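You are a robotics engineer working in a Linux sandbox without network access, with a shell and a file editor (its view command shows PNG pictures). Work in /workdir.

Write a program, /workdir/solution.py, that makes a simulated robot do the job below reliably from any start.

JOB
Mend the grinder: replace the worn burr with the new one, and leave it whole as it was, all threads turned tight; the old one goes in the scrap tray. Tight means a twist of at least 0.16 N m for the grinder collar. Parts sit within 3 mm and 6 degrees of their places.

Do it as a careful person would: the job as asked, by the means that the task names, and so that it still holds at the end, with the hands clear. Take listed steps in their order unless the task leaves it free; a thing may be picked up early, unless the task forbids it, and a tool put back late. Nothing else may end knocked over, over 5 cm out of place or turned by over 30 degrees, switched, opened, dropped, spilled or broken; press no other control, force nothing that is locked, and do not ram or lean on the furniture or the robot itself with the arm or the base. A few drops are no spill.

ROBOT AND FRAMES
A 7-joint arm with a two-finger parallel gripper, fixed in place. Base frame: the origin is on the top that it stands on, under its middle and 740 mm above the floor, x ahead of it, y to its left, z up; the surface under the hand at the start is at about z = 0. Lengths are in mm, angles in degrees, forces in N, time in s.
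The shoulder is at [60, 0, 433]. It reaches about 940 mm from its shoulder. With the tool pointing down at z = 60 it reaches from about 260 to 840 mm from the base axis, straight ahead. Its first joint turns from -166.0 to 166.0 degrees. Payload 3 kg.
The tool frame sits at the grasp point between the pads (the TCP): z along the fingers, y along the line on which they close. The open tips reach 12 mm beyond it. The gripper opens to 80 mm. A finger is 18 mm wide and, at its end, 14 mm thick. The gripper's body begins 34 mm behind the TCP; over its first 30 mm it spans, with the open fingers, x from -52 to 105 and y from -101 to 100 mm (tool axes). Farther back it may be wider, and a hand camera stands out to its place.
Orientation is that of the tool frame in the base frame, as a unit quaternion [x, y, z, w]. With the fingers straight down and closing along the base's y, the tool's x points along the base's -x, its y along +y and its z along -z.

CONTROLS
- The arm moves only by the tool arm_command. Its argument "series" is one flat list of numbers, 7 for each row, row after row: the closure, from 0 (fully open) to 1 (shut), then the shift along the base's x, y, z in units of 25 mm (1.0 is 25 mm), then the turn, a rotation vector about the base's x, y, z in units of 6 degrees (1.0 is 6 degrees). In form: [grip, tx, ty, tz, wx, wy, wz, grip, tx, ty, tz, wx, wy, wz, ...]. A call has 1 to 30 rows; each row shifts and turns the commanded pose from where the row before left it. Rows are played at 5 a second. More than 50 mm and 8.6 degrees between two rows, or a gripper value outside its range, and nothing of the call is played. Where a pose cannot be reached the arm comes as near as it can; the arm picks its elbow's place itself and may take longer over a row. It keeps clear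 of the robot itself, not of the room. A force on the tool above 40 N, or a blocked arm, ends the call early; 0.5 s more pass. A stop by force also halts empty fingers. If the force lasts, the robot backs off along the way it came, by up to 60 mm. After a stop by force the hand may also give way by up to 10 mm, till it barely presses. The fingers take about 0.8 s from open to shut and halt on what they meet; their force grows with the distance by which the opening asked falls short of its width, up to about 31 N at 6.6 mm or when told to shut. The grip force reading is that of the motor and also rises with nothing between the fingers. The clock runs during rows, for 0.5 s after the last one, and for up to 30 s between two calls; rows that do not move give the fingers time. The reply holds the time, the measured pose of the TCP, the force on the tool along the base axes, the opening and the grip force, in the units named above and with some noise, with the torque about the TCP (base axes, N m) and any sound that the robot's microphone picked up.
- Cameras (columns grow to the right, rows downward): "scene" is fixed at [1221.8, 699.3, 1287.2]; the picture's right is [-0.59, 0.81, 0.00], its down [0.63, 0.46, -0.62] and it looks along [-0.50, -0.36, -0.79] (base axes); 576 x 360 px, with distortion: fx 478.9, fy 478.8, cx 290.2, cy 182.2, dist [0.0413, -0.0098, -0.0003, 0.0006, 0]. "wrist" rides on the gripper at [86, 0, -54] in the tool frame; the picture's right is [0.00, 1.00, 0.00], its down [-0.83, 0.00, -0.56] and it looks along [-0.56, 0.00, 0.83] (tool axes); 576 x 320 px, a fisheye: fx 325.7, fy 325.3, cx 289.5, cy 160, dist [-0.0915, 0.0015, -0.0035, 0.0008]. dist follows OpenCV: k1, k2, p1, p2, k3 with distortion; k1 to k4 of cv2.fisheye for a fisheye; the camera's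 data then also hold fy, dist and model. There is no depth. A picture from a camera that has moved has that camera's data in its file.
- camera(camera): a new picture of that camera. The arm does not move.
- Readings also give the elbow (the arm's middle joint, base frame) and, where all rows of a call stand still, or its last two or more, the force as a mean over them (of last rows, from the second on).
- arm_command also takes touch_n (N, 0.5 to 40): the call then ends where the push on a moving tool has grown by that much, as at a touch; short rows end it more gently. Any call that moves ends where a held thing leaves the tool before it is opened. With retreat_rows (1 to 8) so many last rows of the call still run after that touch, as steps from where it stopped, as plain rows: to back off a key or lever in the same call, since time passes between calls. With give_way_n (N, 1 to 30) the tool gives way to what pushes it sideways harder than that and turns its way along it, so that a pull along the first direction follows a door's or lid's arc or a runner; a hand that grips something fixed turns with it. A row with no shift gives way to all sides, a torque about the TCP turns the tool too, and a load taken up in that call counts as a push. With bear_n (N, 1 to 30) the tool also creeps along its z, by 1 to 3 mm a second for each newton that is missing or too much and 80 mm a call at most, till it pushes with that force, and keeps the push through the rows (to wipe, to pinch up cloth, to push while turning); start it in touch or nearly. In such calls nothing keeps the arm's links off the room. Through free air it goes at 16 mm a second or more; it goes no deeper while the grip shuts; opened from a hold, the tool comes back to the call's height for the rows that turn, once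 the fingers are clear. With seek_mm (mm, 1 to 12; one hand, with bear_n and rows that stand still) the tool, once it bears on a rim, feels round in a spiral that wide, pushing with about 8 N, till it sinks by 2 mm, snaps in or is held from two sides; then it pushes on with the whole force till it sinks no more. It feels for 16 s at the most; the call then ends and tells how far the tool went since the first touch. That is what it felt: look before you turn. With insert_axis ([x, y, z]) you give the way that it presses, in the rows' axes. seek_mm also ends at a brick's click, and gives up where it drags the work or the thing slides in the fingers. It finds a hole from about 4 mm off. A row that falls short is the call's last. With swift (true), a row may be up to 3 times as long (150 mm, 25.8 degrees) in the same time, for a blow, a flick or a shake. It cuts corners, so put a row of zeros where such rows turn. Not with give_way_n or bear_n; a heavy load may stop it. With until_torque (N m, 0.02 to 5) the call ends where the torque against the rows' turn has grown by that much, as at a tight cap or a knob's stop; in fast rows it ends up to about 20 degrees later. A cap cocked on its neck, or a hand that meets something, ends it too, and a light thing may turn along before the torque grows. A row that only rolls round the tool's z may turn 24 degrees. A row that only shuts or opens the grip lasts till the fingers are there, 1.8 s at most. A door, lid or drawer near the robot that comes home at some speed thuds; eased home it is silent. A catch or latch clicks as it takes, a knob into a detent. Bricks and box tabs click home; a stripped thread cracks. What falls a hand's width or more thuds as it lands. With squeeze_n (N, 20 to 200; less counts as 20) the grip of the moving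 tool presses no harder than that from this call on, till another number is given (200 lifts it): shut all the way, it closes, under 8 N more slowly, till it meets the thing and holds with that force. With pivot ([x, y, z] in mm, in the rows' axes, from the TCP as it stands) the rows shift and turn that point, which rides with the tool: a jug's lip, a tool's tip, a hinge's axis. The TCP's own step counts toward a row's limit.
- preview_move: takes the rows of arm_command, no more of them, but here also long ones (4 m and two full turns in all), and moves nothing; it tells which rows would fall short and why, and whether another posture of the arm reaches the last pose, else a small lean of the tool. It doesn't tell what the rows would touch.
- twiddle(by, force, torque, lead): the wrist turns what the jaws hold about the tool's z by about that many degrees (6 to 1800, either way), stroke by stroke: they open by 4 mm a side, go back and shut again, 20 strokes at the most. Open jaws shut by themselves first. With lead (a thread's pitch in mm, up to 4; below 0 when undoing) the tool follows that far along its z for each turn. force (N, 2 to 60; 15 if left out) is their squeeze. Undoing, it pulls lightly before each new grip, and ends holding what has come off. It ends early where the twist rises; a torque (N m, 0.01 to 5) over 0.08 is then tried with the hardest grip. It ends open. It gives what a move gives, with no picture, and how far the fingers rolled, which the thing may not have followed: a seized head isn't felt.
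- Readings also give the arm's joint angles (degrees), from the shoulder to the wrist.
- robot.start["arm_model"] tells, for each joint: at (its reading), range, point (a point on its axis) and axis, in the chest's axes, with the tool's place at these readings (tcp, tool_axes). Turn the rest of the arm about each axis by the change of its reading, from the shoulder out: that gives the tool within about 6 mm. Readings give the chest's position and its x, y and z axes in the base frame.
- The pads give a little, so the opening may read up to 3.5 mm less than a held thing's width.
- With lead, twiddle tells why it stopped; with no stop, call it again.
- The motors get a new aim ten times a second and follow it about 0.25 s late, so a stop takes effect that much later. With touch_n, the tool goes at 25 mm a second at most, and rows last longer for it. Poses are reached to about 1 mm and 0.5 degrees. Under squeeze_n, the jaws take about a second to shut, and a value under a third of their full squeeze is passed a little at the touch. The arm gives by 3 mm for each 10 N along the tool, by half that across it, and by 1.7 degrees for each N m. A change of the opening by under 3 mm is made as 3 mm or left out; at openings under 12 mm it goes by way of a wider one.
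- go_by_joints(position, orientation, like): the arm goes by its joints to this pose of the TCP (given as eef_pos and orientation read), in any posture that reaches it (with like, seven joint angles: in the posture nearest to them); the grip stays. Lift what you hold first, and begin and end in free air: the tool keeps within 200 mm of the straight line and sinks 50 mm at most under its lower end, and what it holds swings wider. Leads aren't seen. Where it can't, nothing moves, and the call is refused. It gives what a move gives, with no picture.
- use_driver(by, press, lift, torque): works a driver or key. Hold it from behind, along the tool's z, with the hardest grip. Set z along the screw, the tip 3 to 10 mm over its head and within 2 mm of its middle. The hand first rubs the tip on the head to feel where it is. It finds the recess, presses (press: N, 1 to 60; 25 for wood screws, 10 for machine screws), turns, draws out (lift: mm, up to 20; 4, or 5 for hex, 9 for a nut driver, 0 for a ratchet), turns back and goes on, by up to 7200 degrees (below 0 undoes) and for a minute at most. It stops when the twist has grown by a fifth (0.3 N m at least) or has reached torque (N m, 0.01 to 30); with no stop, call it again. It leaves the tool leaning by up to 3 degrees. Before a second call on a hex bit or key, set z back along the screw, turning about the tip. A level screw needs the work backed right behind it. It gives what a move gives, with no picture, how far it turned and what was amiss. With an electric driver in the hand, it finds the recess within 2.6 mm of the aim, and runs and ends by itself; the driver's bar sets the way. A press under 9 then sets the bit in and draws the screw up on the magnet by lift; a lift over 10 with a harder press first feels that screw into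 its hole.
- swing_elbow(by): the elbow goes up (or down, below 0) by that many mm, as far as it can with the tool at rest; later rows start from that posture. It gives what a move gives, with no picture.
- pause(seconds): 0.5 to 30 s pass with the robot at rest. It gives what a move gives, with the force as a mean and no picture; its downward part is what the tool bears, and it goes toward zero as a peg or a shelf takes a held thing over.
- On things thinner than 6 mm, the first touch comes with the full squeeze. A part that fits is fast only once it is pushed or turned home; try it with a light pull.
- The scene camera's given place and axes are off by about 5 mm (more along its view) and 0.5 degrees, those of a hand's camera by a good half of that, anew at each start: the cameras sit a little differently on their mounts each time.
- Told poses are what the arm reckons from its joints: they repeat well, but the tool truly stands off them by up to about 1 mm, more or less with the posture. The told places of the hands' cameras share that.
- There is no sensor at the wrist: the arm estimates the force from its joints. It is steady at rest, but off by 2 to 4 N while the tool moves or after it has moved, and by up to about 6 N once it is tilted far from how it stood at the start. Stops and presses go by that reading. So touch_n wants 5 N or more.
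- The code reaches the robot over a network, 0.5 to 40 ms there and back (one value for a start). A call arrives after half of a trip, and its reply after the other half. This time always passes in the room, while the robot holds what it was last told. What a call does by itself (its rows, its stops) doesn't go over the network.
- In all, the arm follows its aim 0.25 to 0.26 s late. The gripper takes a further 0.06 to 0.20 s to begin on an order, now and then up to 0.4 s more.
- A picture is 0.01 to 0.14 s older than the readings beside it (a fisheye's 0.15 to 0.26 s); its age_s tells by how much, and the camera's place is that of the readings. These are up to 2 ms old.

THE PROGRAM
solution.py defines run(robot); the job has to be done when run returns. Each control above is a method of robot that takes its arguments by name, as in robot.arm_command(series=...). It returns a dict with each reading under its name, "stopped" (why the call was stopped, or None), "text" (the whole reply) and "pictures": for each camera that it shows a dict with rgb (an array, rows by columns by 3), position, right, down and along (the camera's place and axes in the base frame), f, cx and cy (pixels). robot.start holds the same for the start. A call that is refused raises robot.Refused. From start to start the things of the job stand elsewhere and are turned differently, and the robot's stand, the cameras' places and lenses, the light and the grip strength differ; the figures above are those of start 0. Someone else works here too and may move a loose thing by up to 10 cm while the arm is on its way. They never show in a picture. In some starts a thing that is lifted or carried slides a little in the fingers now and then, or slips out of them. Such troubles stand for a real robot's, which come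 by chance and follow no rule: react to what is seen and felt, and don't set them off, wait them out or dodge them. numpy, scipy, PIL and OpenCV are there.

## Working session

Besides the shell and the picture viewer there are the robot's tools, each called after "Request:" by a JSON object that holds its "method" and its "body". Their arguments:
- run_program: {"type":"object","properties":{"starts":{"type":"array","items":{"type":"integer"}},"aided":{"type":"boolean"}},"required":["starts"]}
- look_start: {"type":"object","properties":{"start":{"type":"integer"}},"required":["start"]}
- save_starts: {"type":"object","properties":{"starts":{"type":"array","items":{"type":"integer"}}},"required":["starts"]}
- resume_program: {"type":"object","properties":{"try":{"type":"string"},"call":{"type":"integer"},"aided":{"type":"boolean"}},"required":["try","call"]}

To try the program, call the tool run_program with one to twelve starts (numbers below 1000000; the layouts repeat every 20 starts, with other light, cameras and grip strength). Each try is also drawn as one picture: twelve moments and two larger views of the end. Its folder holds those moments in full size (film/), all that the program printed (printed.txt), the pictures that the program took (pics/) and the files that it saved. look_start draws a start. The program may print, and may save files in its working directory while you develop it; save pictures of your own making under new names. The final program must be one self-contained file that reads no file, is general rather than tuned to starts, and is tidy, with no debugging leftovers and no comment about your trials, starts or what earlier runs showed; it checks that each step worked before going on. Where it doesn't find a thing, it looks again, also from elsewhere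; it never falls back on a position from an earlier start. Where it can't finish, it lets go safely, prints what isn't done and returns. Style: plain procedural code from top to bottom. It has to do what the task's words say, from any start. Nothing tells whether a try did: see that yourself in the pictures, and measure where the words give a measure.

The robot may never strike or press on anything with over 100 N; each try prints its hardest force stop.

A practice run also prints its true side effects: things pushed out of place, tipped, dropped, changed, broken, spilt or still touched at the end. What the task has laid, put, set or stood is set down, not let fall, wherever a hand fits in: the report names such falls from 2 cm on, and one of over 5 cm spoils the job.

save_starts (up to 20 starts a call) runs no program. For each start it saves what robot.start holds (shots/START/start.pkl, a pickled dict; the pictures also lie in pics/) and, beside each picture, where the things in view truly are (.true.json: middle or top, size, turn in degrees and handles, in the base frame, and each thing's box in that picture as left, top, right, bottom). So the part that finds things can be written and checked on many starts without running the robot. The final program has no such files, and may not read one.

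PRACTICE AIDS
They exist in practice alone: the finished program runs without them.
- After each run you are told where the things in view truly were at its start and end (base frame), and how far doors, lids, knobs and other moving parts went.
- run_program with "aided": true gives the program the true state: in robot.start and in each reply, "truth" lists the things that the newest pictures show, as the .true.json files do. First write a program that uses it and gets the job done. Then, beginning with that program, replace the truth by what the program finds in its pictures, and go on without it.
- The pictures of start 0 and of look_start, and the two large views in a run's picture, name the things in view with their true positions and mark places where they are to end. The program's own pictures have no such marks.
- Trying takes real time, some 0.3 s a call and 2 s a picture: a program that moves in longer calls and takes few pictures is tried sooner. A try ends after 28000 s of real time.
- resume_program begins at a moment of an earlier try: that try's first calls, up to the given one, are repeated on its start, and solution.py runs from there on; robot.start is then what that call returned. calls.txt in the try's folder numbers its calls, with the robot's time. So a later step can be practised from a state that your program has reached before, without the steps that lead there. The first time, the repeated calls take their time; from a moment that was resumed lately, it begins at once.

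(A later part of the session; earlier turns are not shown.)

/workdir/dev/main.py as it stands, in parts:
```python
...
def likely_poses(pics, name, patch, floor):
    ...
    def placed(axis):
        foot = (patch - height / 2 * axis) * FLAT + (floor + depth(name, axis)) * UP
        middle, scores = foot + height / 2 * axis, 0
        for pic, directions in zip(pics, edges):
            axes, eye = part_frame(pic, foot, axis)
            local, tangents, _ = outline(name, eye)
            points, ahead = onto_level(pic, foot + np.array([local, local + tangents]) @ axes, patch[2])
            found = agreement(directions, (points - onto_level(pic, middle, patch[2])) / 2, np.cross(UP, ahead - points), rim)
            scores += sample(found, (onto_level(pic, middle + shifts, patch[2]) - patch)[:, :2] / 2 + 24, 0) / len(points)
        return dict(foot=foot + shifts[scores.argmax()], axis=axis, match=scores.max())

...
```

```bash
cd /workdir/dev; sed -n 460,900p main.py
```

```text
        views = []
        for pic in pics:
            fit = best_fit([fit_part([pic], 'lid', foot + shift, UP, (6, 6, 4, 0, 0, 0), (12, 8, 5, 3, 2)) for shift in (0, *circle(4, 0, 3))])
            if fit['match'] > 0.5:
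                axes, eye = part_frame(pic, fit['foot'], UP)
                local, tangents, corners = outline('lid', eye)
                rim, tangents = local[corners >= 0] @ axes, tangents[corners >= 0] @ axes
                uv, normal, weight, _ = find_edges(pic, rim + fit['foot'], tangents, 2)
                miss = np.linalg.norm(project(pic, rim + fit['foot']) - uv, axis=1)
                views.append((pic, rim, uv, normal, np.sqrt(weight / (1 + 4 * miss ** 2))))
        if len(views) < len(pics) - 2:
            raise Setback('the lid was not seen in enough views')
        x = least_squares(misses, [*state['mount'], *foot[:2]]).x
        state['mount'], foot = x[:6], np.array([*x[6:], foot[2]])
    return foot


def guess_grinder(pic):
    """Places where a red box shows under a dark neck and a round dark lid, the likeliest first."""
    grid = plane_grid(SHOULDER, 800, 0, 10)
    red = share(pic, is_red(pic), grid[..., None, :] + np.vstack([circle(45, z, 12) for z in (40, 65, 90)]))
    lid = share(pic, is_dark(pic), grid[..., None, :] + np.vstack([circle(36, 235), circle(15, 235, 6), circle(15, 140, 6)]))
    beside = share(pic, is_dark(pic), grid[..., None, :] + circle(64, 235))
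    score = np.minimum(red / 0.3, 1) * lid ** 2 * (1 - 0.7 * beside)
    peaks = (score == ndimage.maximum_filter(score, 15)) & (score > 0.05)
    return list(grid[peaks][np.argsort(-score[peaks])][:3])


def find_tray(pic, near, half):
    """The yellow tray's middle, points along its walls and the share of it that shows, or None."""
    grid = plane_grid(near, half, 20, 2)
    yellow = np.uint8(sample(np.float32(is_yellow(pic)), project(pic, grid), 0) > 0.5)
    labels, count = ndimage.label(ndimage.binary_opening(yellow, iterations=2))
    if not count:
        return None
    points = grid[labels == 1 + np.argmax(np.bincount(labels.ravel())[1:])]
    box = cv2.minAreaRect(np.float32(points[:, :2]))
    corners, shown = cv2.boxPoints(box), np.prod(box[1]) / (140 * 120)
    walls = np.linspace(corners, np.roll(corners, 1, 0), 20).reshape(-1, 2)
    return dict(middle=np.array([*box[0], TRAY_FLOOR]), walls=walls, shown=shown) if 0.15 < shown < 1.8 else None


# ---------------------------------------------------------------- the arm

def arm_chain(joints):
    """For rows of joint angles: points on the joints' axes and the TCP; the joints' axes and the tool's."""
    model = state['arm']
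    points = np.tile(np.vstack([model['point'], model['tcp']]) + SHOULDER * UP, (len(joints), 1, 1))
    axes = np.tile(np.vstack([model['axis'], model['tool_axes']]), (len(joints), 1, 1))
    for i in range(7):
        turn = Rotation.from_rotvec(axes[:, i] * (model['at'][i] - joints[:, i, None]), degrees=True).as_matrix()
        points[:, i + 1:] = points[:, i, None] + (points[:, i + 1:] - points[:, i, None]) @ turn
        axes[:, i + 1:] = axes[:, i + 1:] @ turn
    return points, axes


def solve_joints(poses):
    """Joint angles for the poses, with the elbow up and the arm little twisted; and whether the arm gets there."""
    joints = [0, 35, 0, 125, 0, 35, 0] + azimuth(poses)[:, None] * [1, 0, 0, 0, 0, 0, 1] - poses[:, 3:4] * np.eye(7)[6]
    wanted = orientation(poses)
    for pull in np.geomspace(1e-1, 1e-5, 16):
        points, axes = arm_chain(joints)
        turn = wanted * Rotation.from_matrix(axes[:, 7:])
        miss = np.hstack([(poses[:, :3] - points[:, 7]) / 5, turn.as_rotvec(degrees=True)])
        slopes = np.concatenate([np.cross(axes[:, :7], points[:, 7:] - points[:, :7]) * np.pi / 900, axes[:, :7]], 2)
        normal = slopes @ slopes.transpose(0, 2, 1) + pull * np.diag(TWISTS + 0.1)
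        step = np.linalg.solve(normal, slopes @ miss[..., None] - (pull * TWISTS * joints)[..., None])[..., 0]
        joints = joints + step / np.maximum(np.abs(step).max(1, keepdims=True) / 20, 1)
    low, high = np.transpose(state['arm']['range'])
    return joints, (np.abs(miss).max(1) < 0.5) & ((joints > low + 3) & (joints < high - 3)).all(1)


def within_reach(poses):
    """The poses, moved away from the robot or towards it as far as the elbow needs; and their joint angles."""
    poses = poses.copy()
    for _ in range(20):
        joints, reached = solve_joints(poses)
        push = 10.0 * (joints[:, 3] > 171) - 20.0 * (joints[:, 3] < np.where(reached, 32, 60))
        if not push.any():
            break
        poses[:, :3] += push[:, None] * outward(poses)
    return poses, joints


def wrist_bend(joints):
    """How far the wrist is bent in the arm's plane. Near zero, any sideways move would twist the forearm right round."""
    return joints[..., 5] * np.cos(np.radians(joints[..., 4]))


# ---------------------------------------------------------------- the room round the hand

def grinder_centre():
    return state['where']['seat']['foot'] * FLAT


def in_grinder(place):
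    return apart(place['foot'], grinder_centre()) < 40 and place['foot'][2] > 95


def is_tipped(place):
    return lean(place['axis']) > 50


def map_bench(pics):
    """Maps the bench: a cell is no higher than the lowest point over it behind which a camera sees wood.

    The far rim of the bench counts as high, since a wall may stand there.
    """
    centre = grinder_centre()
    grid = plane_grid(centre, 640, 0, 10)
    heights = np.full(grid.shape[:2], 300.0)
    for pic in pics:
        clear = cv2.erode(np.float32(is_wood(pic) | is_yellow(pic)), np.ones((2, 2)))
        for z in (0, 15, 30, 50, 70, 90, 110, 130, 160, 190, 220, 260):
            heights[(sample(clear, project(pic, grid + z * UP), 0) > 0.9) & (heights > z)] = z
    hull = cv2.convexHull(np.argwhere(ndimage.binary_opening(heights == 0, iterations=3))[:, ::-1].astype(np.int32))
    bench = cv2.fillConvexPoly(np.zeros(heights.shape, np.uint8), hull, 1) > 0
    heights[~ndimage.binary_erosion(bench, iterations=2)] = 0
    heights[apart(grid, state['where']['new burr']['foot']) < 40] = 0
    grinder = apart(grid, centre) < 135
    heights[grinder] = np.minimum(heights[grinder], 110)
    plate = (np.abs(grid[..., :2] - [-18, 40]) < [188, 191]).all(-1)
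    heights[plate] = 100
    heights[apart(grid, SHOULDER) < 85] = 300
    inland = 10 * ndimage.distance_transform_edt(bench)
    far_rim = (apart(grid, centre) > 470) & (inland < 170) & ~plate
    heights[far_rim] = 300
    state.update(grid=grid, heights=heights, inland=inland)


def obstacle_heights(without):
    grid, heights = state['grid'], state['heights'].copy()
    columns, rows = np.clip(np.round((state['tray']['walls'] - grid[0, 0, :2]) / 10).astype(int), 0, len(grid) - 1).T
    heights[rows, columns] = np.maximum(heights[rows, columns], 28)
    for radius, top in ((60, GRINDER_TOP), (26, 119)):
        under = apart(grid, grinder_centre()) < radius
        heights[under] = np.maximum(heights[under], top)
    for name, place in state['where'].items():
        if name not in (without, state['held'], 'seat'):
            radius, height = size(name)
            middle = place['foot'] + place['axis'] * height / 2
            upright, sideways = abs(place['axis'][2]), np.linalg.norm(place['axis'][:2])
            under = apart(grid, middle) < radius + 3 + height / 4 * sideways
            heights[under] = np.maximum(heights[under], middle[2] + upright * height / 2 + radius * sideways)
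    return heights


def distance_field(without=None):
    """Distances to the mapped things, below zero inside them."""
    solid = obstacle_heights(without)[..., None] > 10 * np.arange(46) + 3
    return np.where(solid, 4 - 10 * ndimage.distance_transform_edt(solid), 10 * ndimage.distance_transform_edt(~solid) - 6)


def hand_spheres(opening):
    """Spheres [x, y, z, radius] in the tool's frame that cover the hand, its camera and what it holds."""
    spheres = [(*point, 0) for point in HAND_BODY]
    spheres += [(0, side * (opening / 2 + out), z, 10) for side in (-1, 1) for out, z in ((7, 2), (22, -22))]
    spheres += [(0, 0, z, 55) for z in (-130, -200)]
    if state['held']:
        foot, axis = state['in_hand']
        turn = turn_between(-UP, axis) * DOWN
        for r, z in PARTS[state['held']]['profile']:
            spheres += [(*point, 0) for point in turn.apply(circle(r, z, 8)) + foot]
    return np.array(spheres, float)


def clearances(field, poses, joints, opening):
    """For each pose, the distances from the mapped things to the spheres of the hand, wrist and forearm."""
    spheres = hand_spheres(opening)
    hand = spheres[:, :3] @ orientation(poses).as_matrix().transpose(0, 2, 1)
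    points, axes = arm_chain(joints)
    arm = points[:, 5, None] - points[:, 7, None] + ARM_SPHERES[:, :2] @ axes[:, 4:6]
    leeway = [arm @ Rotation.from_rotvec(turn * axes[:, 6], degrees=True).as_matrix() for turn in (-15, 15)]
    cells = (poses[:, None, :3] + np.hstack([hand, *leeway]) - state['grid'][0, 0])[..., [1, 0, 2]] / 10
    distances = ndimage.map_coordinates(field, np.moveaxis(cells, -1, 0), order=1, mode='nearest')
    return distances - np.r_[spheres[:, 3], ARM_SPHERES[:, 2], ARM_SPHERES[:, 2]]


# ---------------------------------------------------------------- moving

def measured_pose():
    reply = state['reply']
    point = np.array(reply['eef_pos'], float)
    return make_pose(point, Rotation.from_quat(reply['orientation']), azimuth(point) - reply['joint angles'][6])


def held_place():
    pose = measured_pose()
    foot, axis = state['in_hand']
    return pose[:3] + orientation(pose).apply(foot), orientation(pose).apply(axis)


def record_grip(foot, axis):
    pose = measured_pose()
    state['in_hand'] = orientation(pose).inv().apply([foot - pose[:3], axis])


def is_held_aslant():
    return lean(-state['in_hand'][1]) > 6


def lose_part():
    name, foot = state['held'], held_place()[0]
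    landing = dict(foot=foot, axis=UP, fell=True, lost=True)
    landing['foot'] = grinder_centre() + resting_height(name) * UP if in_grinder(landing) else foot * FLAT
    state['where'][name].update(landing)
    state['held'] = None
    raise Setback(f'the {name} slipped out of the fingers')


def note(reply):
    """Keeps the readings, and raises a setback if the held part has left the fingers."""
    state['reply'] = reply
    if state['held'] and reply['opening'] < max(PARTS[state['held']]['width'] - 8, 0.5):
        lose_part()
    return reply


def rows_through(waypoints, step, turn):
    poses = [measured_pose()]
    for pose in waypoints:
        change = pose - poses[-1]
        count = int(np.ceil(max(np.linalg.norm(change[:3]) / step, np.abs(change[3:]).sum() / turn, 1)))
        poses += list(np.linspace(poses[-1], pose, count + 1)[1:])
    poses = np.array(poses)
    turns = (orientation(poses[1:]) * orientation(poses[:-1]).inv()).as_rotvec(degrees=True)
    return np.column_stack([np.full(len(turns), state['closure']), np.diff(poses[:, :3], axis=0) / 25, turns / 6])


def move(robot, *waypoints, step=25, turn=8, rest=0, **limits):
    """Moves the tool straight through the waypoints; tells whether it got there without a stop."""
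    rows = rows_through(waypoints + waypoints[-1:] * rest, step, turn)
    for first in range(0, len(rows), 30):
        reply = note(robot.arm_command(series=rows[first:first + 30].ravel().tolist(), **limits))
        if reply['stopped'] or 'out of reach' in reply['text']:
            return False
    return True


def rise(robot, by, **limits):
    return move(robot, shifted(measured_pose(), by * UP), **limits)


def back_off(robot, by):
    return move(robot, within_reach(backed(measured_pose(), by)[None])[0][0], step=8)


def set_opening(robot, opening):
    state['closure'] = 1 - opening / 80
    return note(robot.arm_command(series=[state['closure'], 0, 0, 0, 0, 0, 0]))['opening']


def room_at(field, poses, joints):
    """The least distance from the mapped things at each pose, with the fingers as they are or are about to be."""
    return clearances(field, poses, joints, max(state['reply']['opening'], 80 * (1 - state['closure']))).min(1)


def route(goal, room):
    """Waypoints round the robot's base to over the goal, and whether there is room to go down from there freely.

    They are raised wherever something is in the way or the wrist is too straight.
    """
    ends = np.array([measured_pose(), goal])
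    count = int(max(apart(*ends) / 25, np.abs(ends[0] - ends[1])[3:].max() / 8)) + 2
    poses = np.linspace(*ends, count)
    bearing, radius = np.radians(np.linspace(*azimuth(ends), count)), np.linspace(*apart(ends, SHOULDER), count)
    poses[:, :2] = SHOULDER[:2] + np.stack([radius * np.cos(bearing), radius * np.sin(bearing)], 1)
    sideways = np.ptp(azimuth(ends)) > 3 or np.ptp(orientation(ends).apply(UP), axis=0).max() > 0.06
    poses, joints = within_reach(poses)
    if 'grid' not in state:
        return poses, True
    field = distance_field()
    at_ends = room_at(field, ends, joints[[0, -1]])
    margin = np.minimum(room, (np.maximum(at_ends, 12) - 3 + 0.5 * apart(poses[:, None], ends)).min(1))
    for _ in range(40):
        low = (poses[:, 2] < ROUTE_HEIGHT) & ((room_at(field, poses, joints) < margin) | sideways & (wrist_bend(joints) < 15))
        if not low.any():
            break
        heights = poses[:, 2] + 12 * low
        poses[:, 2] = np.minimum(np.maximum.accumulate(heights), np.maximum.accumulate(heights[::-1])[::-1])
        poses, joints = within_reach(poses)
    return poses, at_ends[1] > 15


def straighten(robot):
    """Brings the elbow back into the arm's plane, out of which it drifts on the way round the base. The tool stays."""
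    pose, drifted = measured_pose(), np.array(state['reply']['joint angles'])
    straight = solve_joints(pose[None])[0][0]
    steps = int(np.abs((straight - drifted) * TWISTS).max() + 14) // 20
    if wrist_bend(straight) > 12 and wrist_bend(drifted) > 0:
        for like in np.linspace(drifted, straight, steps + 1)[1:]:
            try:
                note(robot.go_by_joints(position=pose[:3].tolist(), orientation=orientation(pose).as_quat().tolist(), like=like.tolist()))
            except robot.Refused:
                return


def travel(robot, goal):
    """Takes the tool to the goal over all that is in the way; after a stop, once more, higher and by feel."""
    briskly, by_feel = dict(step=20 if state['held'] else 25), dict(step=5, touch_n=12)
    for room, limits in ((25, briskly), (120, by_feel)):
        waypoints, free = route(goal, room)
        for leg in np.array_split(waypoints, 1 + np.ptp(azimuth(waypoints)) // 35):
            if not move(robot, *leg, **limits):
                break
            straighten(robot)
        else:
            if move(robot, goal, rest=1, **(limits if free else by_feel)):
                return
            if not free:
                break
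        back_off(robot, 50)
    raise Setback('the hand did not get through')


def pose_costs(name, poses):
    """What speaks against each pose for handling a part: want of reach or room, a twisted arm, or an earlier failure."""
    joints, reached = solve_joints(poses)
    lowest = (poses[:, None, 2] + orientation(poses).as_matrix()[:, 2] @ HAND_BODY.T).min(1)
    costs = np.where(reached & solve_joints(poses + HOVER * np.eye(6)[2])[1] & (lowest > 5), 0, np.inf)
    field = distance_field(name)
    room = np.minimum(*(clearances(field, poses, joints, PARTS[name][opening]) for opening in ('open', 'width')))
    for wanted, weight in ((4, 8), (15, 1.5), (50, 0.2)):
        costs += weight * np.linalg.norm(np.maximum(wanted - room, 0), 4, axis=1)
    costs += np.abs(joints[:, 4]) * np.where(joints[:, 5] > 20, 0.1, 1.5)
    for failed in state['failed']:
        turn = np.degrees((orientation(poses) * orientation(failed).inv()).magnitude())
        costs += 30 * np.exp(-(apart(poses, failed) / 70) ** 2 - (turn / 30) ** 2)
    return costs


def choose_pose(name, poses, costs):
    """The number of the best pose for handling a part, given further costs of each."""
    costs = costs + pose_costs(name, poses)
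    if np.isinf(costs).all():
        raise Setback(f'the place of the {name} is out of reach')
    state['chosen'] = poses[np.argmin(costs)]
    return np.argmin(costs)


def take_picture(robot, camera='wrist'):
    return prepare(robot.camera(camera=camera)['pictures'][camera], state['reply'])


def look_from(robot, pose):
    state['closure'] = 1 if state['held'] else 0
    travel(robot, within_reach(pose[None])[0][0])
    return take_picture(robot)


def overview_pose(point, height, turn):
    """A pose with the fingers down that has the point in view, as far as the arm comfortably gets there."""
    yaw = azimuth(point) + turn
    over = point + orientation([0, 0, 0, yaw, 0, 0]).apply([40, 0, 0])
    place = SHOULDER * FLAT + outward(over) * np.clip(apart(over, SHOULDER), 330, 680) + height * UP
    return np.array([*place, yaw, 0, 0])


# ---------------------------------------------------------------- getting to know the bench

def find_grinder(robot):
    """Looks for the lid from above, where the scene camera suggests it and round the hand's own place."""
    here = measured_pose()[:3] * FLAT
    for turn in (-75, 5, 90, 170):
        for guess in guess_grinder(take_picture(robot, 'scene')) + [here]:
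            pic = look_from(robot, overview_pose(guess, SURVEY_HEIGHT, turn))
            lid = find_upright(pic, 'lid', guess * FLAT + PARTS['lid']['home'] * UP, 300)
            if lid:
                return lid['foot']
    raise Stuck('the grinder was not found')


def survey(robot):
    """Finds the grinder, the tray and the new burr, maps the bench and calibrates the hand's camera."""
    state['mount'] = np.zeros(6)
    rise(robot, SURVEY_HEIGHT - measured_pose()[2])
    lid = find_grinder(robot)
    wide = [look_from(robot, overview_pose(lid, SURVEY_HEIGHT, turn)) for turn in (-75, 5, 90, 170)]
    lid = calibrate(wide, lid)
    near = [look_from(robot, np.array([*lid[:2], height, azimuth(lid) + turn, 0, 0]))
            for height, turn in ((320, 135), (320, -45), (320, 45), (272, 45))]
    lid = calibrate(wide + near, lid)
    if fit_part(near[-1:], 'lid', lid)['match'] < 0.5:
        raise Setback('the views of the grinder do not agree')
    state['yaw'] = azimuth(lid) + 45
    state['where'] = {name: dict(foot=lid * FLAT + part['home'] * UP, axis=UP, yaw=state['yaw'], fell=False, lost=False)
                      for name, part in PARTS.items()}
    pics = wide + [take_picture(robot, 'scene')]
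    burrs, trays = [], []
    for aside in (None, *circle(150, 0, 4)):
        if aside is not None:
            rise(robot, SURVEY_HEIGHT - measured_pose()[2])
            wide = [look_from(robot, overview_pose(lid + aside, SURVEY_HEIGHT, turn)) for turn in (-45, 135)]
        burrs += filter(None, [find_upright(pic, 'new burr', lid * FLAT, 460) for pic in wide])
        trays += filter(None, [find_tray(pic, lid, 600) for pic in wide])
        if burrs and trays:
            state['where']['new burr'].update(best_fit(burrs))
            state['tray'] = min(trays, key=lambda tray: abs(tray['shown'] - 1.1))
            return map_bench(pics)
    raise Stuck('the scrap tray was not found' if burrs else 'the new burr was not found')


# ---------------------------------------------------------------- finding a part again

def resting_height(name):
    """The height at which a part comes to rest when it is put into the grinder."""
    return PARTS[name]['home'] + (THREAD_LENGTH if name == 'collar' else 0)


def plausible(name, fit):
    """Whether a fit is borne by the grinder, the tray or the bench, and is not at the place of another part."""
    middle, lowest = middle_of(name, fit), fit['foot'][2] - depth(name, fit['axis'])
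    if apart(fit['foot'], grinder_centre()) < 25:
        return fit['foot'][2] > PARTS[name]['home'] - 4
    if lowest > 40 or name == 'seat':
        return apart(middle, grinder_centre()) < 100 and lowest > GRINDER_TOP - 10
    if fit['foot'][2] == TRAY_FLOOR and apart(middle, state['tray']['middle']) > 80:
        return False
    return lowest > -3 and all(apart(middle, middle_of(other, place)) > 25 for other, place in state['where'].items()
                               if other != name and not in_grinder(place))


def find_anyhow(pics, name, near, half):
    """A part within half of near, however it lies on the bench or the grinder; or None."""
    centre, lift, guesses = grinder_centre(), min(size(name)[1] / 2 + 5, 40), [state['where'][name]]
    guesses += [dict(foot=foot, axis=UP) for pic in pics for foot in likely_places(pic, name, near * FLAT, half)[:2]]
    for spot, span, floor, count in ((near, half, 0, 6), (centre, 70, GRINDER_TOP, 2), (centre, 20, PARTS[name]['home'], 1)):
        for patch in likely_patches(pics, name, spot * FLAT + (floor + lift) * UP, span)[:count]:
            guesses += likely_poses(pics, name, patch, floor)
    fits = [fit_freely(pics, name, guess) for guess in guesses if guess]
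    fit = best_fit([fit for fit in fits if plausible(name, fit) and (in_grinder(fit) or colour_share(pics, name, fit) > 0.38)])
    if fit and lean(fit['axis']) < 8:
        levels = np.array([0, TRAY_FLOOR, GRINDER_TOP, PARTS[name]['home'], resting_height(name)])
        level = levels[np.argmin(np.abs(levels - fit['foot'][2]))]
        return best_fit([fit_part(pics, name, fit['foot'] * FLAT + level * UP)], fit['match'] - 0.05) or fit
    return fit


def find_in_grinder(pic, name, half):
    """The part at its height in the grinder; None if it is not seen there or seems to sit higher up."""
    foot = state['where'][name]['foot']
```

```bash
cd /workdir/dev; sed -n 900,1320p main.py
```

```text
    foot = state['where'][name]['foot']
    fit = best_fit([find_upright(pic, name, foot * FLAT + z * UP, half) for z in {PARTS[name]['home'], resting_height(name)}])
    free = fit and find_leaning(pic, name, fit['foot'])
    return None if free and free['foot'][2] > fit['foot'][2] + 1.8 and free['match'] > fit['match'] + 0.04 else fit


def recognise(pic, name, half):
    """The part in a picture, leaning as it was last seen, or upright within half of where it is expected; or None."""
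    place = state['where'][name]
    if lean(place['axis']) > 6:
        return best_fit([fit_part([pic], name, place['foot'], place['axis'], (2, 2, 1, 2, 2, 2), (5, 3, 2))], 0.5)
    levels = (0, TRAY_FLOOR) if place['foot'][2] < 6 else place['foot'][2:]
    for span in (20, half):
        if in_grinder(place):
            fits = [find_in_grinder(pic, name, span)]
        else:
            fits = [find_upright(pic, name, place['foot'] * FLAT + z * UP, span) for z in levels]
        fit = best_fit([fit for fit in fits if fit and plausible(name, fit)])
        if fit:
            return fit
    return None


def search(robot, name):
    """Looks for a part from four sides: first where it is expected, then from high over the grinder."""
    fits, middle = [], middle_of(name, state['where'][name])
    for point, height, least in ((middle, 240, 0.65), (grinder_centre(), SURVEY_HEIGHT, 0.55)):
        pics = [look_from(robot, overview_pose(point, min(point[2] + height, SURVEY_HEIGHT), turn)) for turn in (90, 5, -75, 170)]
        fits.append(find_anyhow(pics, name, point, height))
        if best_fit(fits, least):
            return best_fit(fits)
    raise Stuck(f'the {name} was not found')


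def hand_choices(place, pitches):
    """Yaws and pitches that the hand may take at a part on the bench, and what speaks against each."""
    yaws, pitches = np.reshape(np.meshgrid([place['yaw'], *azimuth(place['foot']) + np.arange(-105, 196, 15)], pitches), (2, -1))
    turns = np.abs(yaws - place['yaw'])
    return yaws, pitches, 3 * (turns > 0) + 0.03 * turns + 14 * (pitches != 0) + 0.5 * np.abs(pitches)


def upright_grasps(name):
    """Poses that take a part from above, and their costs. On the bench the hand may turn, and lean where it cannot stand straight."""
    part, place, poses = PARTS[name], state['where'][name], []
    yaws, pitches, costs = ([state['yaw']], [0], 0) if in_grinder(place) else hand_choices(place, (0, 12, -12, 24, -24, 36, -36))
    for yaw, pitch in zip(yaws, pitches):
        turn = turn_between(UP, place['axis']) * orientation([0, 0, 0, yaw, pitch, 0])
        point = place['foot'] + place['axis'] * (part['hold'] + 0.11 * abs(pitch)) + turn.apply([0, part['side'], 0])
        poses.append(make_pose(point, turn, yaw))
    return np.array(poses), np.array(costs)


def tipped_grasps(name):
    """Poses that take a tipped part across its diameter, and their costs. The more the hand leans along it, the better it can stand it up."""
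    place, poses, costs = state['where'][name], [], []
    for yaw, pitch, _ in zip(*hand_choices(place, range(-28, 43, 14))):
        turn = orientation([0, 0, 0, yaw, pitch, 0])
        closing = turn.apply([0, 1, 0])
        if abs(closing @ place['axis']) < 0.15:
            turn = turn_between(closing, closing - (closing @ place['axis']) * place['axis']) * turn
            axis = turn.inv().apply(place['axis'])
            pose = make_pose(middle_of(name, place) - size(name)[1] / 4 * axis[2] * place['axis'], turn, yaw)
            left = lean(-axis) - (55 if axis[0] > 0 else 27)  # the camera limits the lean to its side
            poses += [backed(pose, 5), backed(pose, 16)]
            costs += [left, left + 12]
    return np.array(poses), np.array(costs)


def choose_grasp(name):
    poses, costs = tipped_grasps(name) if is_tipped(state['where'][name]) else upright_grasps(name)
    return poses[choose_pose(name, poses, costs)]


def stand_up(robot):
    """Tips the lying hopper back onto its foot by pushing the top of its rim with the shut fingers."""
    place = state['where']['hopper']
    foot, ahead = place['foot'] * FLAT, unit(place['axis'] * FLAT)
    place.update(foot=foot - 10 * ahead, axis=UP)
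    yaws, pitches, costs = hand_choices(place, (0, 12, -12, 24, -24))
    paths = np.array([[[*foot + x * ahead + z * UP, yaw, pitch, 0] for x, z in STAND_UP_PATH] for yaw, pitch in zip(yaws, pitches)])
    costs += pose_costs('hopper', paths[:, -1]) + 12 * np.abs(np.sin(np.radians(yaws - heading(ahead))))
    path = paths[choose_pose('hopper', paths[:, 0], costs)]
    state['closure'] = 1
    travel(robot, backed(path[0], HOVER))
    if not move(robot, *path, step=4, touch_n=7):
        raise Setback('the hand met something at the lying hopper')
    back_off(robot, HOVER)


def locate(robot, name):
    """Finds a part from close above and returns its place. A hopper that has tipped over is stood up first."""
    place = state['where'][name]
    if place['lost']:
        place.update(search(robot, name), lost=False)
    for _ in range(5):
        if is_tipped(place) and name == 'hopper' and place['axis'][2] > 0:
            stand_up(robot)
        elif is_tipped(place) and name in ('lid', 'hopper', 'ring') and place['axis'][2] < -0.5:
            raise Stuck(f'the {name} lies upside down')
        expected = place['foot']
        pic = look_from(robot, backed(choose_grasp(name), 72))
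        place.update(recognise(pic, name, 130) or search(robot, name))
        if np.linalg.norm(place['foot'] - expected) < 12:
            return place
    raise Setback(f'the {name} was not seen clearly')


def locate_in_grinder(robot, name):
    """Finds a part that sits in the grinder; the rest of the grinder has moved along with it."""
    others = [place for other, place in state['where'].items() if other != name and in_grinder(place)]
    before = state['where'][name]['foot']
    shift = (locate(robot, name)['foot'] - before) * FLAT
    for place in others:
        place['foot'] = place['foot'] + shift


def is_seated(name, height):
    place, support = state['where'][name], state['where'][PARTS[name]['over']]
    return abs(place['foot'][2] - height) < 2.5 and lean(place['axis']) < 4 and apart(place['foot'], support['foot']) < 3


# ---------------------------------------------------------------- taking and leaving a part

def close_on(robot, name, pose):
    """Goes down round the part and grips it."""
    part = PARTS[name]
    state['closure'] = 1 - part['open'] / 80
    travel(robot, backed(pose, 32))
    if not move(robot, backed(pose, 32), pose, step=4, touch_n=7) and np.linalg.norm(measured_pose()[:3] - pose[:3]) > 3:
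        raise Setback(f'the fingers met something beside the {name}')
    if not max(part['width'] - 4, 0.5) < set_opening(robot, 0) < part['width'] + 4:
        set_opening(robot, part['open'])
        raise Setback(f'the fingers did not close on the {name}')


def unscrew(robot, pose):
    """Turns the collar back stroke by stroke, pulling lightly, until it lifts off its thread."""
    stroke = 160
    start = pose + [0, 0, 2, -stroke / 2, 0, 0]
    for _ in range(10):
        set_opening(robot, 80)
        move(robot, start, rest=1)
        move(robot, start, rest=1)
        set_opening(robot, 0)
        record_grip(pose[:3] * FLAT + (resting_height('collar') - 0.5) * UP, UP)
        if not move(robot, measured_pose() + [0, 0, stroke / 360 * THREAD_PITCH + 1, stroke, 0, 0]):
            break
        if rise(robot, 8, step=1.5, touch_n=8):
            state['screwed'] = False
            return
    set_opening(robot, 80)
    raise Setback('the collar did not come off its thread')


def pick_up(robot, name):
    place = state['where'][name]
    if in_grinder(place) and not place['fell']:
        locate_in_grinder(robot, name)
    else:
        locate(robot, name)
    pose = choose_grasp(name)
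    close_on(robot, name, pose)
    record_grip(place['foot'], place['axis'])
    if name == 'collar' and state['screwed']:
        unscrew(robot, pose)
    state['in_hand'][:, 1] = -PARTS[name]['side'], 0
    state['held'] = name
    for force in (12, 25):
        if rise(robot, 22, step=4, touch_n=force):
            rise(robot, HOVER - 22, step=8)
            return
    state['held'] = None
    set_opening(robot, PARTS[name]['open'])
    raise Setback(f'the {name} did not come free')


def check_grip(robot):
    """Measures in a picture how the part sits in the fingers. Seen end on, a shift shows, but not a slide along it or a turn."""
    name, pic = state['held'], take_picture(robot)
    foot, axis = held_place()
    fit = fit_part([pic], name, foot, axis, (1.5, 0.7, 0, 0, 0, 0), (5, 3, 2), pic['tool'])
    if abs(unit(camera_frame(pic)[0] - pic['tcp']) @ axis) < 0.86:
        starts = [(pic['tool'] @ [x, 0, z], Rotation.from_rotvec(pic['tool'][:, 1] * turn, degrees=True))
                  for x, z in ((0, 0), (0, 5), (0, 10), (0, 15), (-5, 4), (5, 4)) for turn in (0, -9, 9, -18, 18)]
        slid = best_fit([fit_part([pic], name, pic['tcp'] + shift + turn.apply(foot - pic['tcp']), turn.apply(axis),
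                                  (3, 0.7, 3, 0.7, 5, 0), (8, 5, 3, 2), pic['tool']) for shift, turn in starts])
        if slid['match'] > fit['match'] + 0.08:
            fit = slid
    if fit['match'] > 0.5:
        record_grip(fit['foot'], fit['axis'])


def resting_poses(feet, yaws):
    """The poses of the tool that stand the held part on the feet.

    A part that was taken lying is only turned so far that it settles upright, or as far as the hand can lean over the bench.
    """
    name, (foot, axis) = state['held'], state['in_hand']
    needed = lean(-axis) - (PARTS[name].get('settles', 0) if lean(-axis) > 45 else 0)
    for angle in np.linspace(min(needed, 60), 0, 31):
        turn = Rotation.from_rotvec(angle * unit(np.cross(DOWN.apply(axis), UP)), degrees=True) * DOWN
        lift = depth(name, turn.apply(axis)) - depth(name, UP)
        if lift + turn.apply(HAND_BODY - foot)[:, 2].min() > 6:
            break
    poses = make_pose(np.zeros(3), turn, 0) + np.array(yaws)[..., None] * np.eye(6)[3]
    poses[..., :3] = feet + lift * UP - orientation(poses).apply(foot)
    return poses


def set_down(robot, foot, yaw, shifts, leeway):
    """Lowers the held part onto foot, trying the small shifts until it is borne at most leeway too high, and lets go."""
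    name = state['held']
    for shift in shifts:
        travel(robot, resting_poses(foot + HOVER * UP, yaw))
        check_grip(robot)
        pose = resting_poses(foot + shift, yaw)
        above = shifted(pose, 18 * UP)
        if move(robot, shifted(pose, HOVER * UP), above, step=4, rest=2, touch_n=7):
            if move(robot, above, shifted(pose, -(6 + leeway) * UP), step=2, touch_n=6) or not state['reply']['stopped']:
                break
            if measured_pose()[2] < pose[2] + leeway:
                state['where'][name].update(foot=foot, axis=UP, yaw=yaw, fell=False, lost=lean(held_place()[1]) > 10)
                state['held'] = None
                set_opening(robot, PARTS[name]['open'])
                back_off(robot, 30)
                return
        rise(robot, pose[2] + HOVER - measured_pose()[2], step=6)
    raise Setback(f'the {name} did not go down into its place')


def choose_spot(feet, costs):
    """Of the given feet, the best for setting down the held part and taking it again with a straight hand; and the yaw there."""
    turns = np.arange(-90, 181, 30)
    yaws = (azimuth(feet)[:, None] + turns).ravel()
    feet, costs = np.repeat(feet, len(turns), 0), np.repeat(costs, len(turns)) + 0.03 * np.abs(yaws - state['yaw'])
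    poses = resting_poses(feet, yaws)
    if is_held_aslant():
        costs += pose_costs(state['held'], poses * [1, 1, 1, 1, 0, 0])
    best = choose_pose(state['held'], poses, costs)
    return feet[best], yaws[best]


def park(robot):
    """Sets the held part down on a bare spot, out of the way of the other things."""
    name, grid, tray = state['held'], state['grid'], state['tray']['middle']
    radius, height = size(name)
    bare = 10 * ndimage.distance_transform_edt((obstacle_heights(name) == 0) & (apart(grid, tray) > 70))
    distance, reach = apart(grid, grinder_centre()), apart(grid, SHOULDER)
    fit = (bare > radius + 15) & (state['inland'] > radius + 45) & (distance > radius + 110) & (distance < 350) & (reach > 330) & (reach < 740)
    fit[::2] = fit[:, ::2] = False
    if not fit.any():
        raise Stuck(f'there is no room to put the {name} down')
    feet = grid[fit]
    costs = 0.03 * distance[fit] + 0.2 * np.maximum(radius + 80 - state['inland'][fit], 0) + 0.1 * np.maximum(420 - reach[fit], 0)
    for other in (tray, *(place['foot'] for other, place in state['where'].items() if other != name)):
        costs += 0.2 * np.maximum((200 if height > 60 else 130) - apart(feet, other), 0)
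    if is_held_aslant():
        costs += 0.5 * np.maximum(130 - bare[fit], 0)
    set_down(robot, *choose_spot(feet, costs), np.zeros((2, 3)), 8)


# ---------------------------------------------------------------- the steps of the job

def stands_on_bench(place):
    return abs(place['foot'][2]) < 3 and lean(place['axis']) < 6


def take_straight(robot, name):
    """Takes a part, and sets it down and takes it again until it sits straight in the fingers."""
    for regrips in range(4):
        if not state['held']:
            pick_up(robot, name)
        if not is_held_aslant() or regrips > 1 and lean(-state['in_hand'][1]) < 30:
            return
        park(robot)
    raise Setback(f'the {name} could not be taken straight')


def put_aside(robot, name):
    if not state['held']:
        pick_up(robot, name)
    park(robot)
    if not stands_on_bench(locate(robot, name)):
        raise Setback(f'the {name} does not stand on the bench')


def locate_tray(robot):
    """Finds the tray from above and returns its middle."""
    for height, turn in ((190, 45), (190, 135), (300, -45), (300, 90), (SURVEY_HEIGHT, 5), (SURVEY_HEIGHT, 170)):
        near = state['tray']['middle']
        found = find_tray(look_from(robot, overview_pose(near, height, turn)), near, 300)
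        if found:
            state['tray'] = found
            if found['shown'] > 0.8:
                return found['middle']
    raise Setback('the scrap tray was not seen')


def in_tray(robot, name):
    spot, pic = middle_of(name, locate(robot, name)) * FLAT, take_picture(robot)
    return apart(spot, state['tray']['middle']) < 70 and share(pic, is_yellow(pic), spot + circle(30, TRAY_FLOOR, 40)) > 0.3


def scrap(robot, name):
    """Sets a part down in the tray. One that has slipped into a corner of it, where the fingers cannot get at it, stays there."""
    if len(state['failed']) > 3 and not state['held'] and in_tray(robot, name):
        return
    take_straight(robot, name)
    shifts = np.vstack([np.zeros(3), circle(12, 0, 6)])
    set_down(robot, *choose_spot(locate_tray(robot) + shifts, apart(shifts, shifts[0])), np.zeros((2, 3)), 8)
    if not in_tray(robot, name):
        raise Setback(f'the {name} is not in the tray')


def build_in(robot, name):
    place, over = state['where'][name], PARTS[name]['over']
    if state['held']:
        park(robot)
    elif place['fell'] or in_grinder(place):
        locate(robot, name)
        if is_seated(name, resting_height(name)) and not place['fell']:
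            return
        if place['foot'][2] > GRINDER_TOP - 10:
            put_aside(robot, name)
    locate_in_grinder(robot, over)
    take_straight(robot, name)
    foot = state['where'][over]['foot'] * FLAT + resting_height(name) * UP
    set_down(robot, foot, state['yaw'], np.vstack([np.zeros((2, 3)), circle(1.3, 0, 5)]), 2.2)
    locate(robot, name)
    if not is_seated(name, resting_height(name)):
        raise Setback(f'the {name} does not sit right')


def feels_tight(robot):
    """Turns the collar on in small steps and tells whether it then bears the tightening torque at rest."""
    set_opening(robot, 0)
    slack = note(robot.pause(seconds=0.5))['ft_torque'][2]
    for _ in range(40):
        move(robot, measured_pose() - [0, 0, 0, 0.5, 0, 0], rest=2)
        if state['reply']['ft_torque'][2] - slack > TIGHT_TORQUE:
            return True
    return False


def tighten(robot, name):
    place = state['where'][name]
    locate_in_grinder(robot, name)
    close_on(robot, name, shifted(choose_grasp(name), -2 * UP))
    state['screwed'] = True
    for _ in range(4):
        if 'twist' in note(robot.twiddle(by=1400, force=30, lead=THREAD_PITCH, torque=TIGHT_TORQUE))['text']:
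            break
    set_opening(robot, 80)
    place['foot'] = place['foot'] * FLAT + PARTS[name]['home'] * UP
    move(robot, choose_grasp(name), rest=2)
    tight = feels_tight(robot)
    set_opening(robot, 80)
    back_off(robot, 30)
    locate_in_grinder(robot, name)
    if not tight or not is_seated(name, PARTS[name]['home']):
        raise Setback(f'the {name} is not tight')


def persist(robot, step, *names):
    """Repeats a step after each setback, avoiding the poses that have led to one."""
    state.update(failed=[], chosen=None)
    for _ in range(10):
        try:
            return step(robot, *names)
        except Setback as setback:
            reason = str(setback)
            print(f'{reason}; trying again')
            if state['chosen'] is not None:
                state['failed'].append(state['chosen'])
            try:
                back_off(robot, 30)
            except Setback:
                pass
    raise Stuck(reason)


def let_go(robot):
    """Sets down what the hand still holds, on a bare spot if it can, else on whatever lies under it."""
    try:
        persist(robot, park)
    except Stuck:
        name, state['held'] = state['held'], None
        upright = within_reach(measured_pose()[None] * [1, 1, 1, 1, 0, 0])[0][0]
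        move(robot, upright, upright * [1, 1, 0, 1, 1, 1], step=4, touch_n=6)
        if name and state['reply']['stopped']:
            set_opening(robot, PARTS[name]['open'])


def run(robot):
    state.clear()
    state.update(reply=robot.start, arm=robot.start['arm_model'], wood={}, held=None, closure=0, screwed=True)
    steps = [('put the lid aside', put_aside, 'lid'),
             ('put the hopper aside', put_aside, 'hopper'),
             ('unscrew the collar', put_aside, 'collar'),
             ('put the ring aside', put_aside, 'ring'),
             ('scrap the worn burr', scrap, 'worn burr'),
             ('put in the new burr', build_in, 'new burr'),
             ('put back the ring', build_in, 'ring'),
             ('put back the collar', build_in, 'collar'),
             ('tighten the collar', tighten, 'collar'),
             ('put back the hopper', build_in, 'hopper'),
             ('put back the lid', build_in, 'lid')]
    try:
        persist(robot, survey)
        while steps:
            persist(robot, *steps[0][1:])
            steps.pop(0)
        print('The grinder is mended.')
    except (Stuck, robot.Refused) as reason:
        print(f'Giving up: {reason}. Not done:', ', '.join(step[0] for step in steps))
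        if state['held']:
            let_go(robot)
    state['held'] = None
    back_off(robot, 100)
```

```bash
cd /workdir/dev; sed -i 's|/ 2 + 24, 0) / len(points)$|/ 2 + 24, 0) / max(len(points), 1)|' main.py; grep -n "max(len(points), 1)" main.py | cut -c1-60; cp main.py main_v37.py; cat main.py shim.py > ../solution.py; python3 -c "import ast;ast.parse(open('/workdir/solution.py').read())"
```

```text
414:            scores += sample(found, (onto_level(pic, mid
```

Request:
{"method": "run_program", "body": {"starts": [120,121,122,123,124,125,126,127,128,129,130,131]}}

```text
start 120: the program ran to its end; ended at 619 s after 337 calls; force stops 0; side effects: none; picture: runs/038_start120/film.png
truly, at the start (base frame, mm): new burr middle [598.0, 260.0, 12.0], turned 89.0 degrees; bean hopper middle [470.0, 160.0, 187.0], turned -180.0 degrees; hopper lid middle [470.0, 160.0, 239.0], turned -180.0 degrees; grinder collar middle [470.0, 160.0, 133.0], turned -180.0 degrees; scrap tray top [240.0, 220.0, 4.0], turned -180.0 degrees; grinder body middle [470.0, 188.0, 64.0], turned -180.0 degrees
truly, at the end (base frame, mm): bean hopper middle [470.0, 160.0, 187.0], turned -177.0 degrees; hopper lid middle [471.0, 160.0, 239.0], turned -180.0 degrees; grinder collar middle [470.0, 160.0, 133.0], turned 141.0 degrees; worn burr middle [239.0, 218.0, 16.0], turned -46.0 degrees; scrap tray top [240.0, 220.0, 4.0], turned -180.0 degrees; grinder body middle [470.0, 188.0, 64.0], turned 180.0 degrees
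[336 616s] The grinder is mended.
[337 619s] real 675 s, cpu 34

start 121: the program ran to its end; ended at 683 s after 366 calls; force stops 0; side effects: none; picture: runs/038_start121/film.png
truly, at the start (base frame, mm): new burr middle [269.0, 221.0, 12.0], turned -95.0 degrees; bean hopper middle [276.0, 403.0, 187.0], turned 45.0 degrees; hopper lid middle [276.0, 403.0, 239.0], turned 45.0 degrees; grinder collar middle [276.0, 403.0, 133.0], turned 45.0 degrees; scrap tray top [481.0, 523.0, 4.0], turned 45.0 degrees
truly, at the end (base frame, mm): bean hopper middle [276.0, 402.0, 187.0], turned 48.0 degrees; hopper lid middle [276.0, 402.0, 239.0], turned 45.0 degrees; grinder collar middle [276.0, 403.0, 133.0], turned 4.0 degrees; worn burr middle [481.0, 527.0, 16.0], turned 49.0 degrees; scrap tray top [481.0, 524.0, 4.0], turned 45.0 degrees; grinder body middle [295.0, 383.0, 64.0], turned 44.0 degrees; leaflet middle [-2.0, 464.0, 133.0], turned 45.0 degrees
[198 344s] the new burr slipped out of the fingers; trying again
[365 680s] The grinder is mended.
[366 683s] real 735 s, cpu 45

start 122: the program ran to its end; ended at 625 s after 327 calls; force stops 0; side effects: none; picture: runs/038_start122/film.png
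truly, at the start (base frame, mm): new burr middle [181.0, -229.0, 12.0], turned -10.0 degrees; bean hopper middle [403.0, -276.0, 187.0], turned -45.0 degrees; hopper lid middle [403.0, -276.0, 239.0], turned -45.0 degrees; grinder collar middle [403.0, -276.0, 133.0], turned -45.0 degrees; scrap tray top [523.0, -481.0, 4.0], turned -45.0 degrees
truly, at the end (base frame, mm): bean hopper middle [402.0, -275.0, 187.0], turned -44.0 degrees; hopper lid middle [403.0, -276.0, 239.0], turned -45.0 degrees; grinder collar middle [403.0, -276.0, 133.0], turned -85.0 degrees; worn burr middle [526.0, -481.0, 16.0], turned -37.0 degrees; scrap tray top [523.0, -481.0, 4.0], turned -45.0 degrees; grinder body middle [383.0, -295.0, 64.0], turned -45.0 degrees
[326 622s] The grinder is mended.
[327 625s] real 670 s, cpu 33

start 123: the program ran to its end; ended at 802 s after 417 calls; force stops 0; side effects: none; picture: runs/038_start123/film.png
truly, at the start (base frame, mm): new burr middle [321.0, 740.0, 12.0], turned 119.0 degrees; bean hopper middle [219.0, 445.0, 187.0], turned -135.0 degrees; hopper lid middle [219.0, 445.0, 239.0], turned -135.0 degrees; grinder collar middle [219.0, 445.0, 133.0], turned -135.0 degrees; scrap tray top [14.0, 325.0, 4.0], turned -135.0 degrees
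truly, at the end (base frame, mm): bean hopper middle [220.0, 445.0, 187.0], turned -134.0 degrees; hopper lid middle [220.0, 445.0, 239.0], turned -135.0 degrees; grinder collar middle [219.0, 445.0, 133.0], turned -175.0 degrees; worn burr middle [12.0, 328.0, 16.0], turned 27.0 degrees; scrap tray top [14.0, 325.0, 4.0], turned -135.0 degrees; grinder body middle [200.0, 465.0, 64.0], turned -135.0 degrees
[416 799s] The grinder is mended.
[417 802s] real 823 s, cpu 75

start 124: the program ran to its end; ended at 613 s after 343 calls; force stops 0; side effects: none; picture: runs/038_start124/film.png
truly, at the start (base frame, mm): new burr middle [206.0, 287.0, 12.0], turned -25.0 degrees; bean hopper middle [276.0, 403.0, 187.0], turned 45.0 degrees; hopper lid middle [276.0, 403.0, 239.0], turned 45.0 degrees; grinder collar middle [276.0, 403.0, 133.0], turned 45.0 degrees; scrap tray top [481.0, 523.0, 4.0], turned 45.0 degrees; grinder body middle [295.0, 384.0, 64.0], turned 45.0 degrees
truly, at the end (base frame, mm): bean hopper middle [276.0, 403.0, 187.0], turned 48.0 degrees; hopper lid middle [276.0, 404.0, 239.0], turned 46.0 degrees; grinder collar middle [276.0, 403.0, 133.0], turned 7.0 degrees; worn burr middle [482.0, 526.0, 16.0], turned 49.0 degrees; scrap tray top [481.0, 524.0, 4.0], turned 45.0 degrees; grinder body middle [295.0, 384.0, 64.0], turned 45.0 degrees
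[342 610s] The grinder is mended.
[343 613s] real 667 s, cpu 33

start 125: the program ran to its end; ended at 805 s after 436 calls; force stops 0; side effects: none; picture: runs/038_start125/film.png
truly, at the start (base frame, mm): new burr middle [253.0, 232.0, 12.0], turned 18.0 degrees; bean hopper middle [276.0, 403.0, 187.0], turned 45.0 degrees; hopper lid middle [276.0, 403.0, 239.0], turned 45.0 degrees; grinder collar middle [276.0, 403.0, 133.0], turned 45.0 degrees; scrap tray top [481.0, 523.0, 4.0], turned 45.0 degrees; leaflet middle [-49.0, 502.0, 133.0], turned 44.0 degrees
truly, at the end (base frame, mm): bean hopper middle [275.0, 402.0, 187.0], turned 48.0 degrees; hopper lid middle [276.0, 404.0, 239.0], turned 45.0 degrees; grinder collar middle [275.0, 403.0, 133.0], turned -152.0 degrees; worn burr middle [481.0, 525.0, 16.0], turned 49.0 degrees; scrap tray top [481.0, 524.0, 4.0], turned 45.0 degrees; grinder body middle [295.0, 383.0, 64.0], turned 44.0 degrees
[250 414s] the fingers met something beside the collar; trying again
[288 492s] the collar did not go down into its place; trying again
[299 505s] the collar did not go down into its place; trying again
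[435 801s] The grinder is mended.
[436 804s] real 854 s, cpu 45

start 126: the program ran to its end; ended at 594 s after 317 calls; force stops 0; side effects: none; picture: runs/038_start126/film.png
truly, at the start (base frame, mm): new burr middle [287.0, 216.0, 12.0], turned -83.0 degrees; bean hopper middle [311.0, 368.0, 187.0], turned 45.0 degrees; hopper lid middle [311.0, 368.0, 239.0], turned 45.0 degrees; grinder collar middle [311.0, 368.0, 133.0], turned 45.0 degrees; scrap tray top [516.0, 488.0, 4.0], turned 45.0 degrees
truly, at the end (base frame, mm): bean hopper middle [311.0, 368.0, 187.0], turned 45.0 degrees; hopper lid middle [310.0, 366.0, 239.0], turned 45.0 degrees; grinder collar middle [311.0, 368.0, 133.0], turned 4.0 degrees; worn burr middle [517.0, 492.0, 16.0], turned 56.0 degrees; scrap tray top [516.0, 488.0, 4.0], turned 45.0 degrees; grinder body middle [330.0, 348.0, 64.0], turned 45.0 degrees
[316 591s] The grinder is mended.
[317 594s] real 646 s, cpu 30

start 127: the program ran to its end; ended at 602 s after 329 calls; force stops 0; side effects: none; picture: runs/038_start127/film.png
truly, at the start (base frame, mm): new burr middle [335.0, 203.0, 12.0], turned -146.0 degrees; bean hopper middle [311.0, 368.0, 187.0], turned 45.0 degrees; hopper lid middle [311.0, 368.0, 239.0], turned 45.0 degrees; grinder collar middle [311.0, 368.0, 133.0], turned 45.0 degrees; scrap tray top [516.0, 488.0, 4.0], turned 45.0 degrees; grinder body middle [330.0, 348.0, 64.0], turned 45.0 degrees
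truly, at the end (base frame, mm): bean hopper middle [311.0, 367.0, 187.0], turned 48.0 degrees; hopper lid middle [310.0, 368.0, 239.0], turned 45.0 degrees; grinder collar middle [311.0, 368.0, 133.0], turned 5.0 degrees; worn burr middle [517.0, 491.0, 16.0], turned 52.0 degrees; scrap tray top [516.0, 488.0, 4.0], turned 45.0 degrees; grinder body middle [330.0, 348.0, 64.0], turned 45.0 degrees
[328 598s] The grinder is mended.
[329 602s] real 646 s, cpu 31

start 128: the program ran to its end; ended at 589 s after 317 calls; force stops 0; side effects: none; picture: runs/038_start128/film.png
truly, at the start (base frame, mm): new burr middle [347.0, 76.0, 12.0], turned -59.0 degrees; bean hopper middle [480.0, 90.0, 187.0], turned 0.0 degrees; hopper lid middle [480.0, 90.0, 239.0], turned 0.0 degrees; grinder collar middle [480.0, 90.0, 133.0], turned 0.0 degrees; scrap tray top [710.0, 30.0, 4.0], turned 0.0 degrees; grinder body middle [480.0, 62.0, 64.0], turned 0.0 degrees
truly, at the end (base frame, mm): bean hopper middle [479.0, 90.0, 187.0], turned 1.0 degrees; hopper lid middle [479.0, 90.0, 239.0], turned 0.0 degrees; grinder collar middle [479.0, 90.0, 133.0], turned -41.0 degrees; worn burr middle [713.0, 32.0, 16.0], turned 6.0 degrees; scrap tray top [710.0, 30.0, 4.0], turned 0.0 degrees; grinder body middle [479.0, 63.0, 64.0], turned -1.0 degrees
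[316 586s] The grinder is mended.
[317 589s] real 646 s, cpu 31

start 129: the program ran to its end; ended at 403 s after 206 calls; force stops 0; side effects: none; picture: runs/038_start129/film.png
truly, at the start (base frame, mm): new burr middle [724.0, -279.0, 12.0], turned 70.0 degrees; bean hopper middle [445.0, -219.0, 187.0], turned 135.0 degrees; hopper lid middle [445.0, -219.0, 239.0], turned 135.0 degrees; grinder collar middle [445.0, -219.0, 133.0], turned 135.0 degrees; scrap tray top [325.0, -14.0, 4.0], turned 135.0 degrees
truly, at the end (base frame, mm): 
[45 63s] the lid slipped out of the fingers; trying again
[186 354s] the ring slipped out of the fingers; trying again
[205 382s] Giving up: the ring lies upside down. Not done: put the ring aside, scrap the worn burr, put in the new burr, put back the ring, put back 
[206 403s] real 439 s, cpu 63

start 130: the program ran to its end; ended at 795 s after 404 calls; force stops 0; side effects: none; picture: runs/038_start130/film.png
truly, at the start (base frame, mm): new burr middle [279.0, -33.0, 12.0], turned -158.0 degrees; bean hopper middle [430.0, 90.0, 187.0], turned 0.0 degrees; hopper lid middle [430.0, 90.0, 239.0], turned 0.0 degrees; grinder collar middle [430.0, 90.0, 133.0], turned 0.0 degrees; scrap tray top [660.0, 30.0, 4.0], turned 0.0 degrees; grinder body middle [430.0, 62.0, 64.0], turned 0.0 degrees
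truly, at the end (base frame, mm): bean hopper middle [430.0, 90.0, 187.0], turned 3.0 degrees; hopper lid middle [431.0, 90.0, 239.0], turned 2.0 degrees; grinder collar middle [430.0, 90.0, 133.0], turned 15.0 degrees; worn burr middle [663.0, 30.0, 16.0], turned 4.0 degrees; scrap tray top [660.0, 30.0, 4.0], turned 0.0 degrees; grinder body middle [430.0, 62.0, 64.0], turned 0.0 degrees
[128 234s] the collar slipped out of the fingers; trying again
[403 791s] The grinder is mended.
[404 795s] real 815 s, cpu 80

start 131: the program ran to its end; ended at 695 s after 372 calls; force stops 0; side effects: none; picture: runs/038_start131/film.png
truly, at the start (base frame, mm): new burr middle [589.0, 270.0, 12.0], turned 38.0 degrees; bean hopper middle [420.0, 210.0, 187.0], turned -180.0 degrees; hopper lid middle [420.0, 210.0, 239.0], turned -180.0 degrees; grinder collar middle [420.0, 210.0, 133.0], turned -180.0 degrees; scrap tray top [190.0, 270.0, 4.0], turned -180.0 degrees
truly, at the end (base frame, mm): bean hopper middle [419.0, 210.0, 187.0], turned -175.0 degrees; hopper lid middle [420.0, 211.0, 239.0], turned 180.0 degrees; grinder collar middle [420.0, 210.0, 133.0], turned 140.0 degrees; worn burr middle [197.0, 268.0, 16.0], turned -12.0 degrees; scrap tray top [190.0, 270.0, 4.0], turned -180.0 degrees; grinder body middle [420.0, 238.0, 64.0], turned 180.0 degrees
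[202 355s] the new burr slipped out of the fingers; trying again
[371 691s] The grinder is mended.
[372 695s] real 742 s, cpu 44
```

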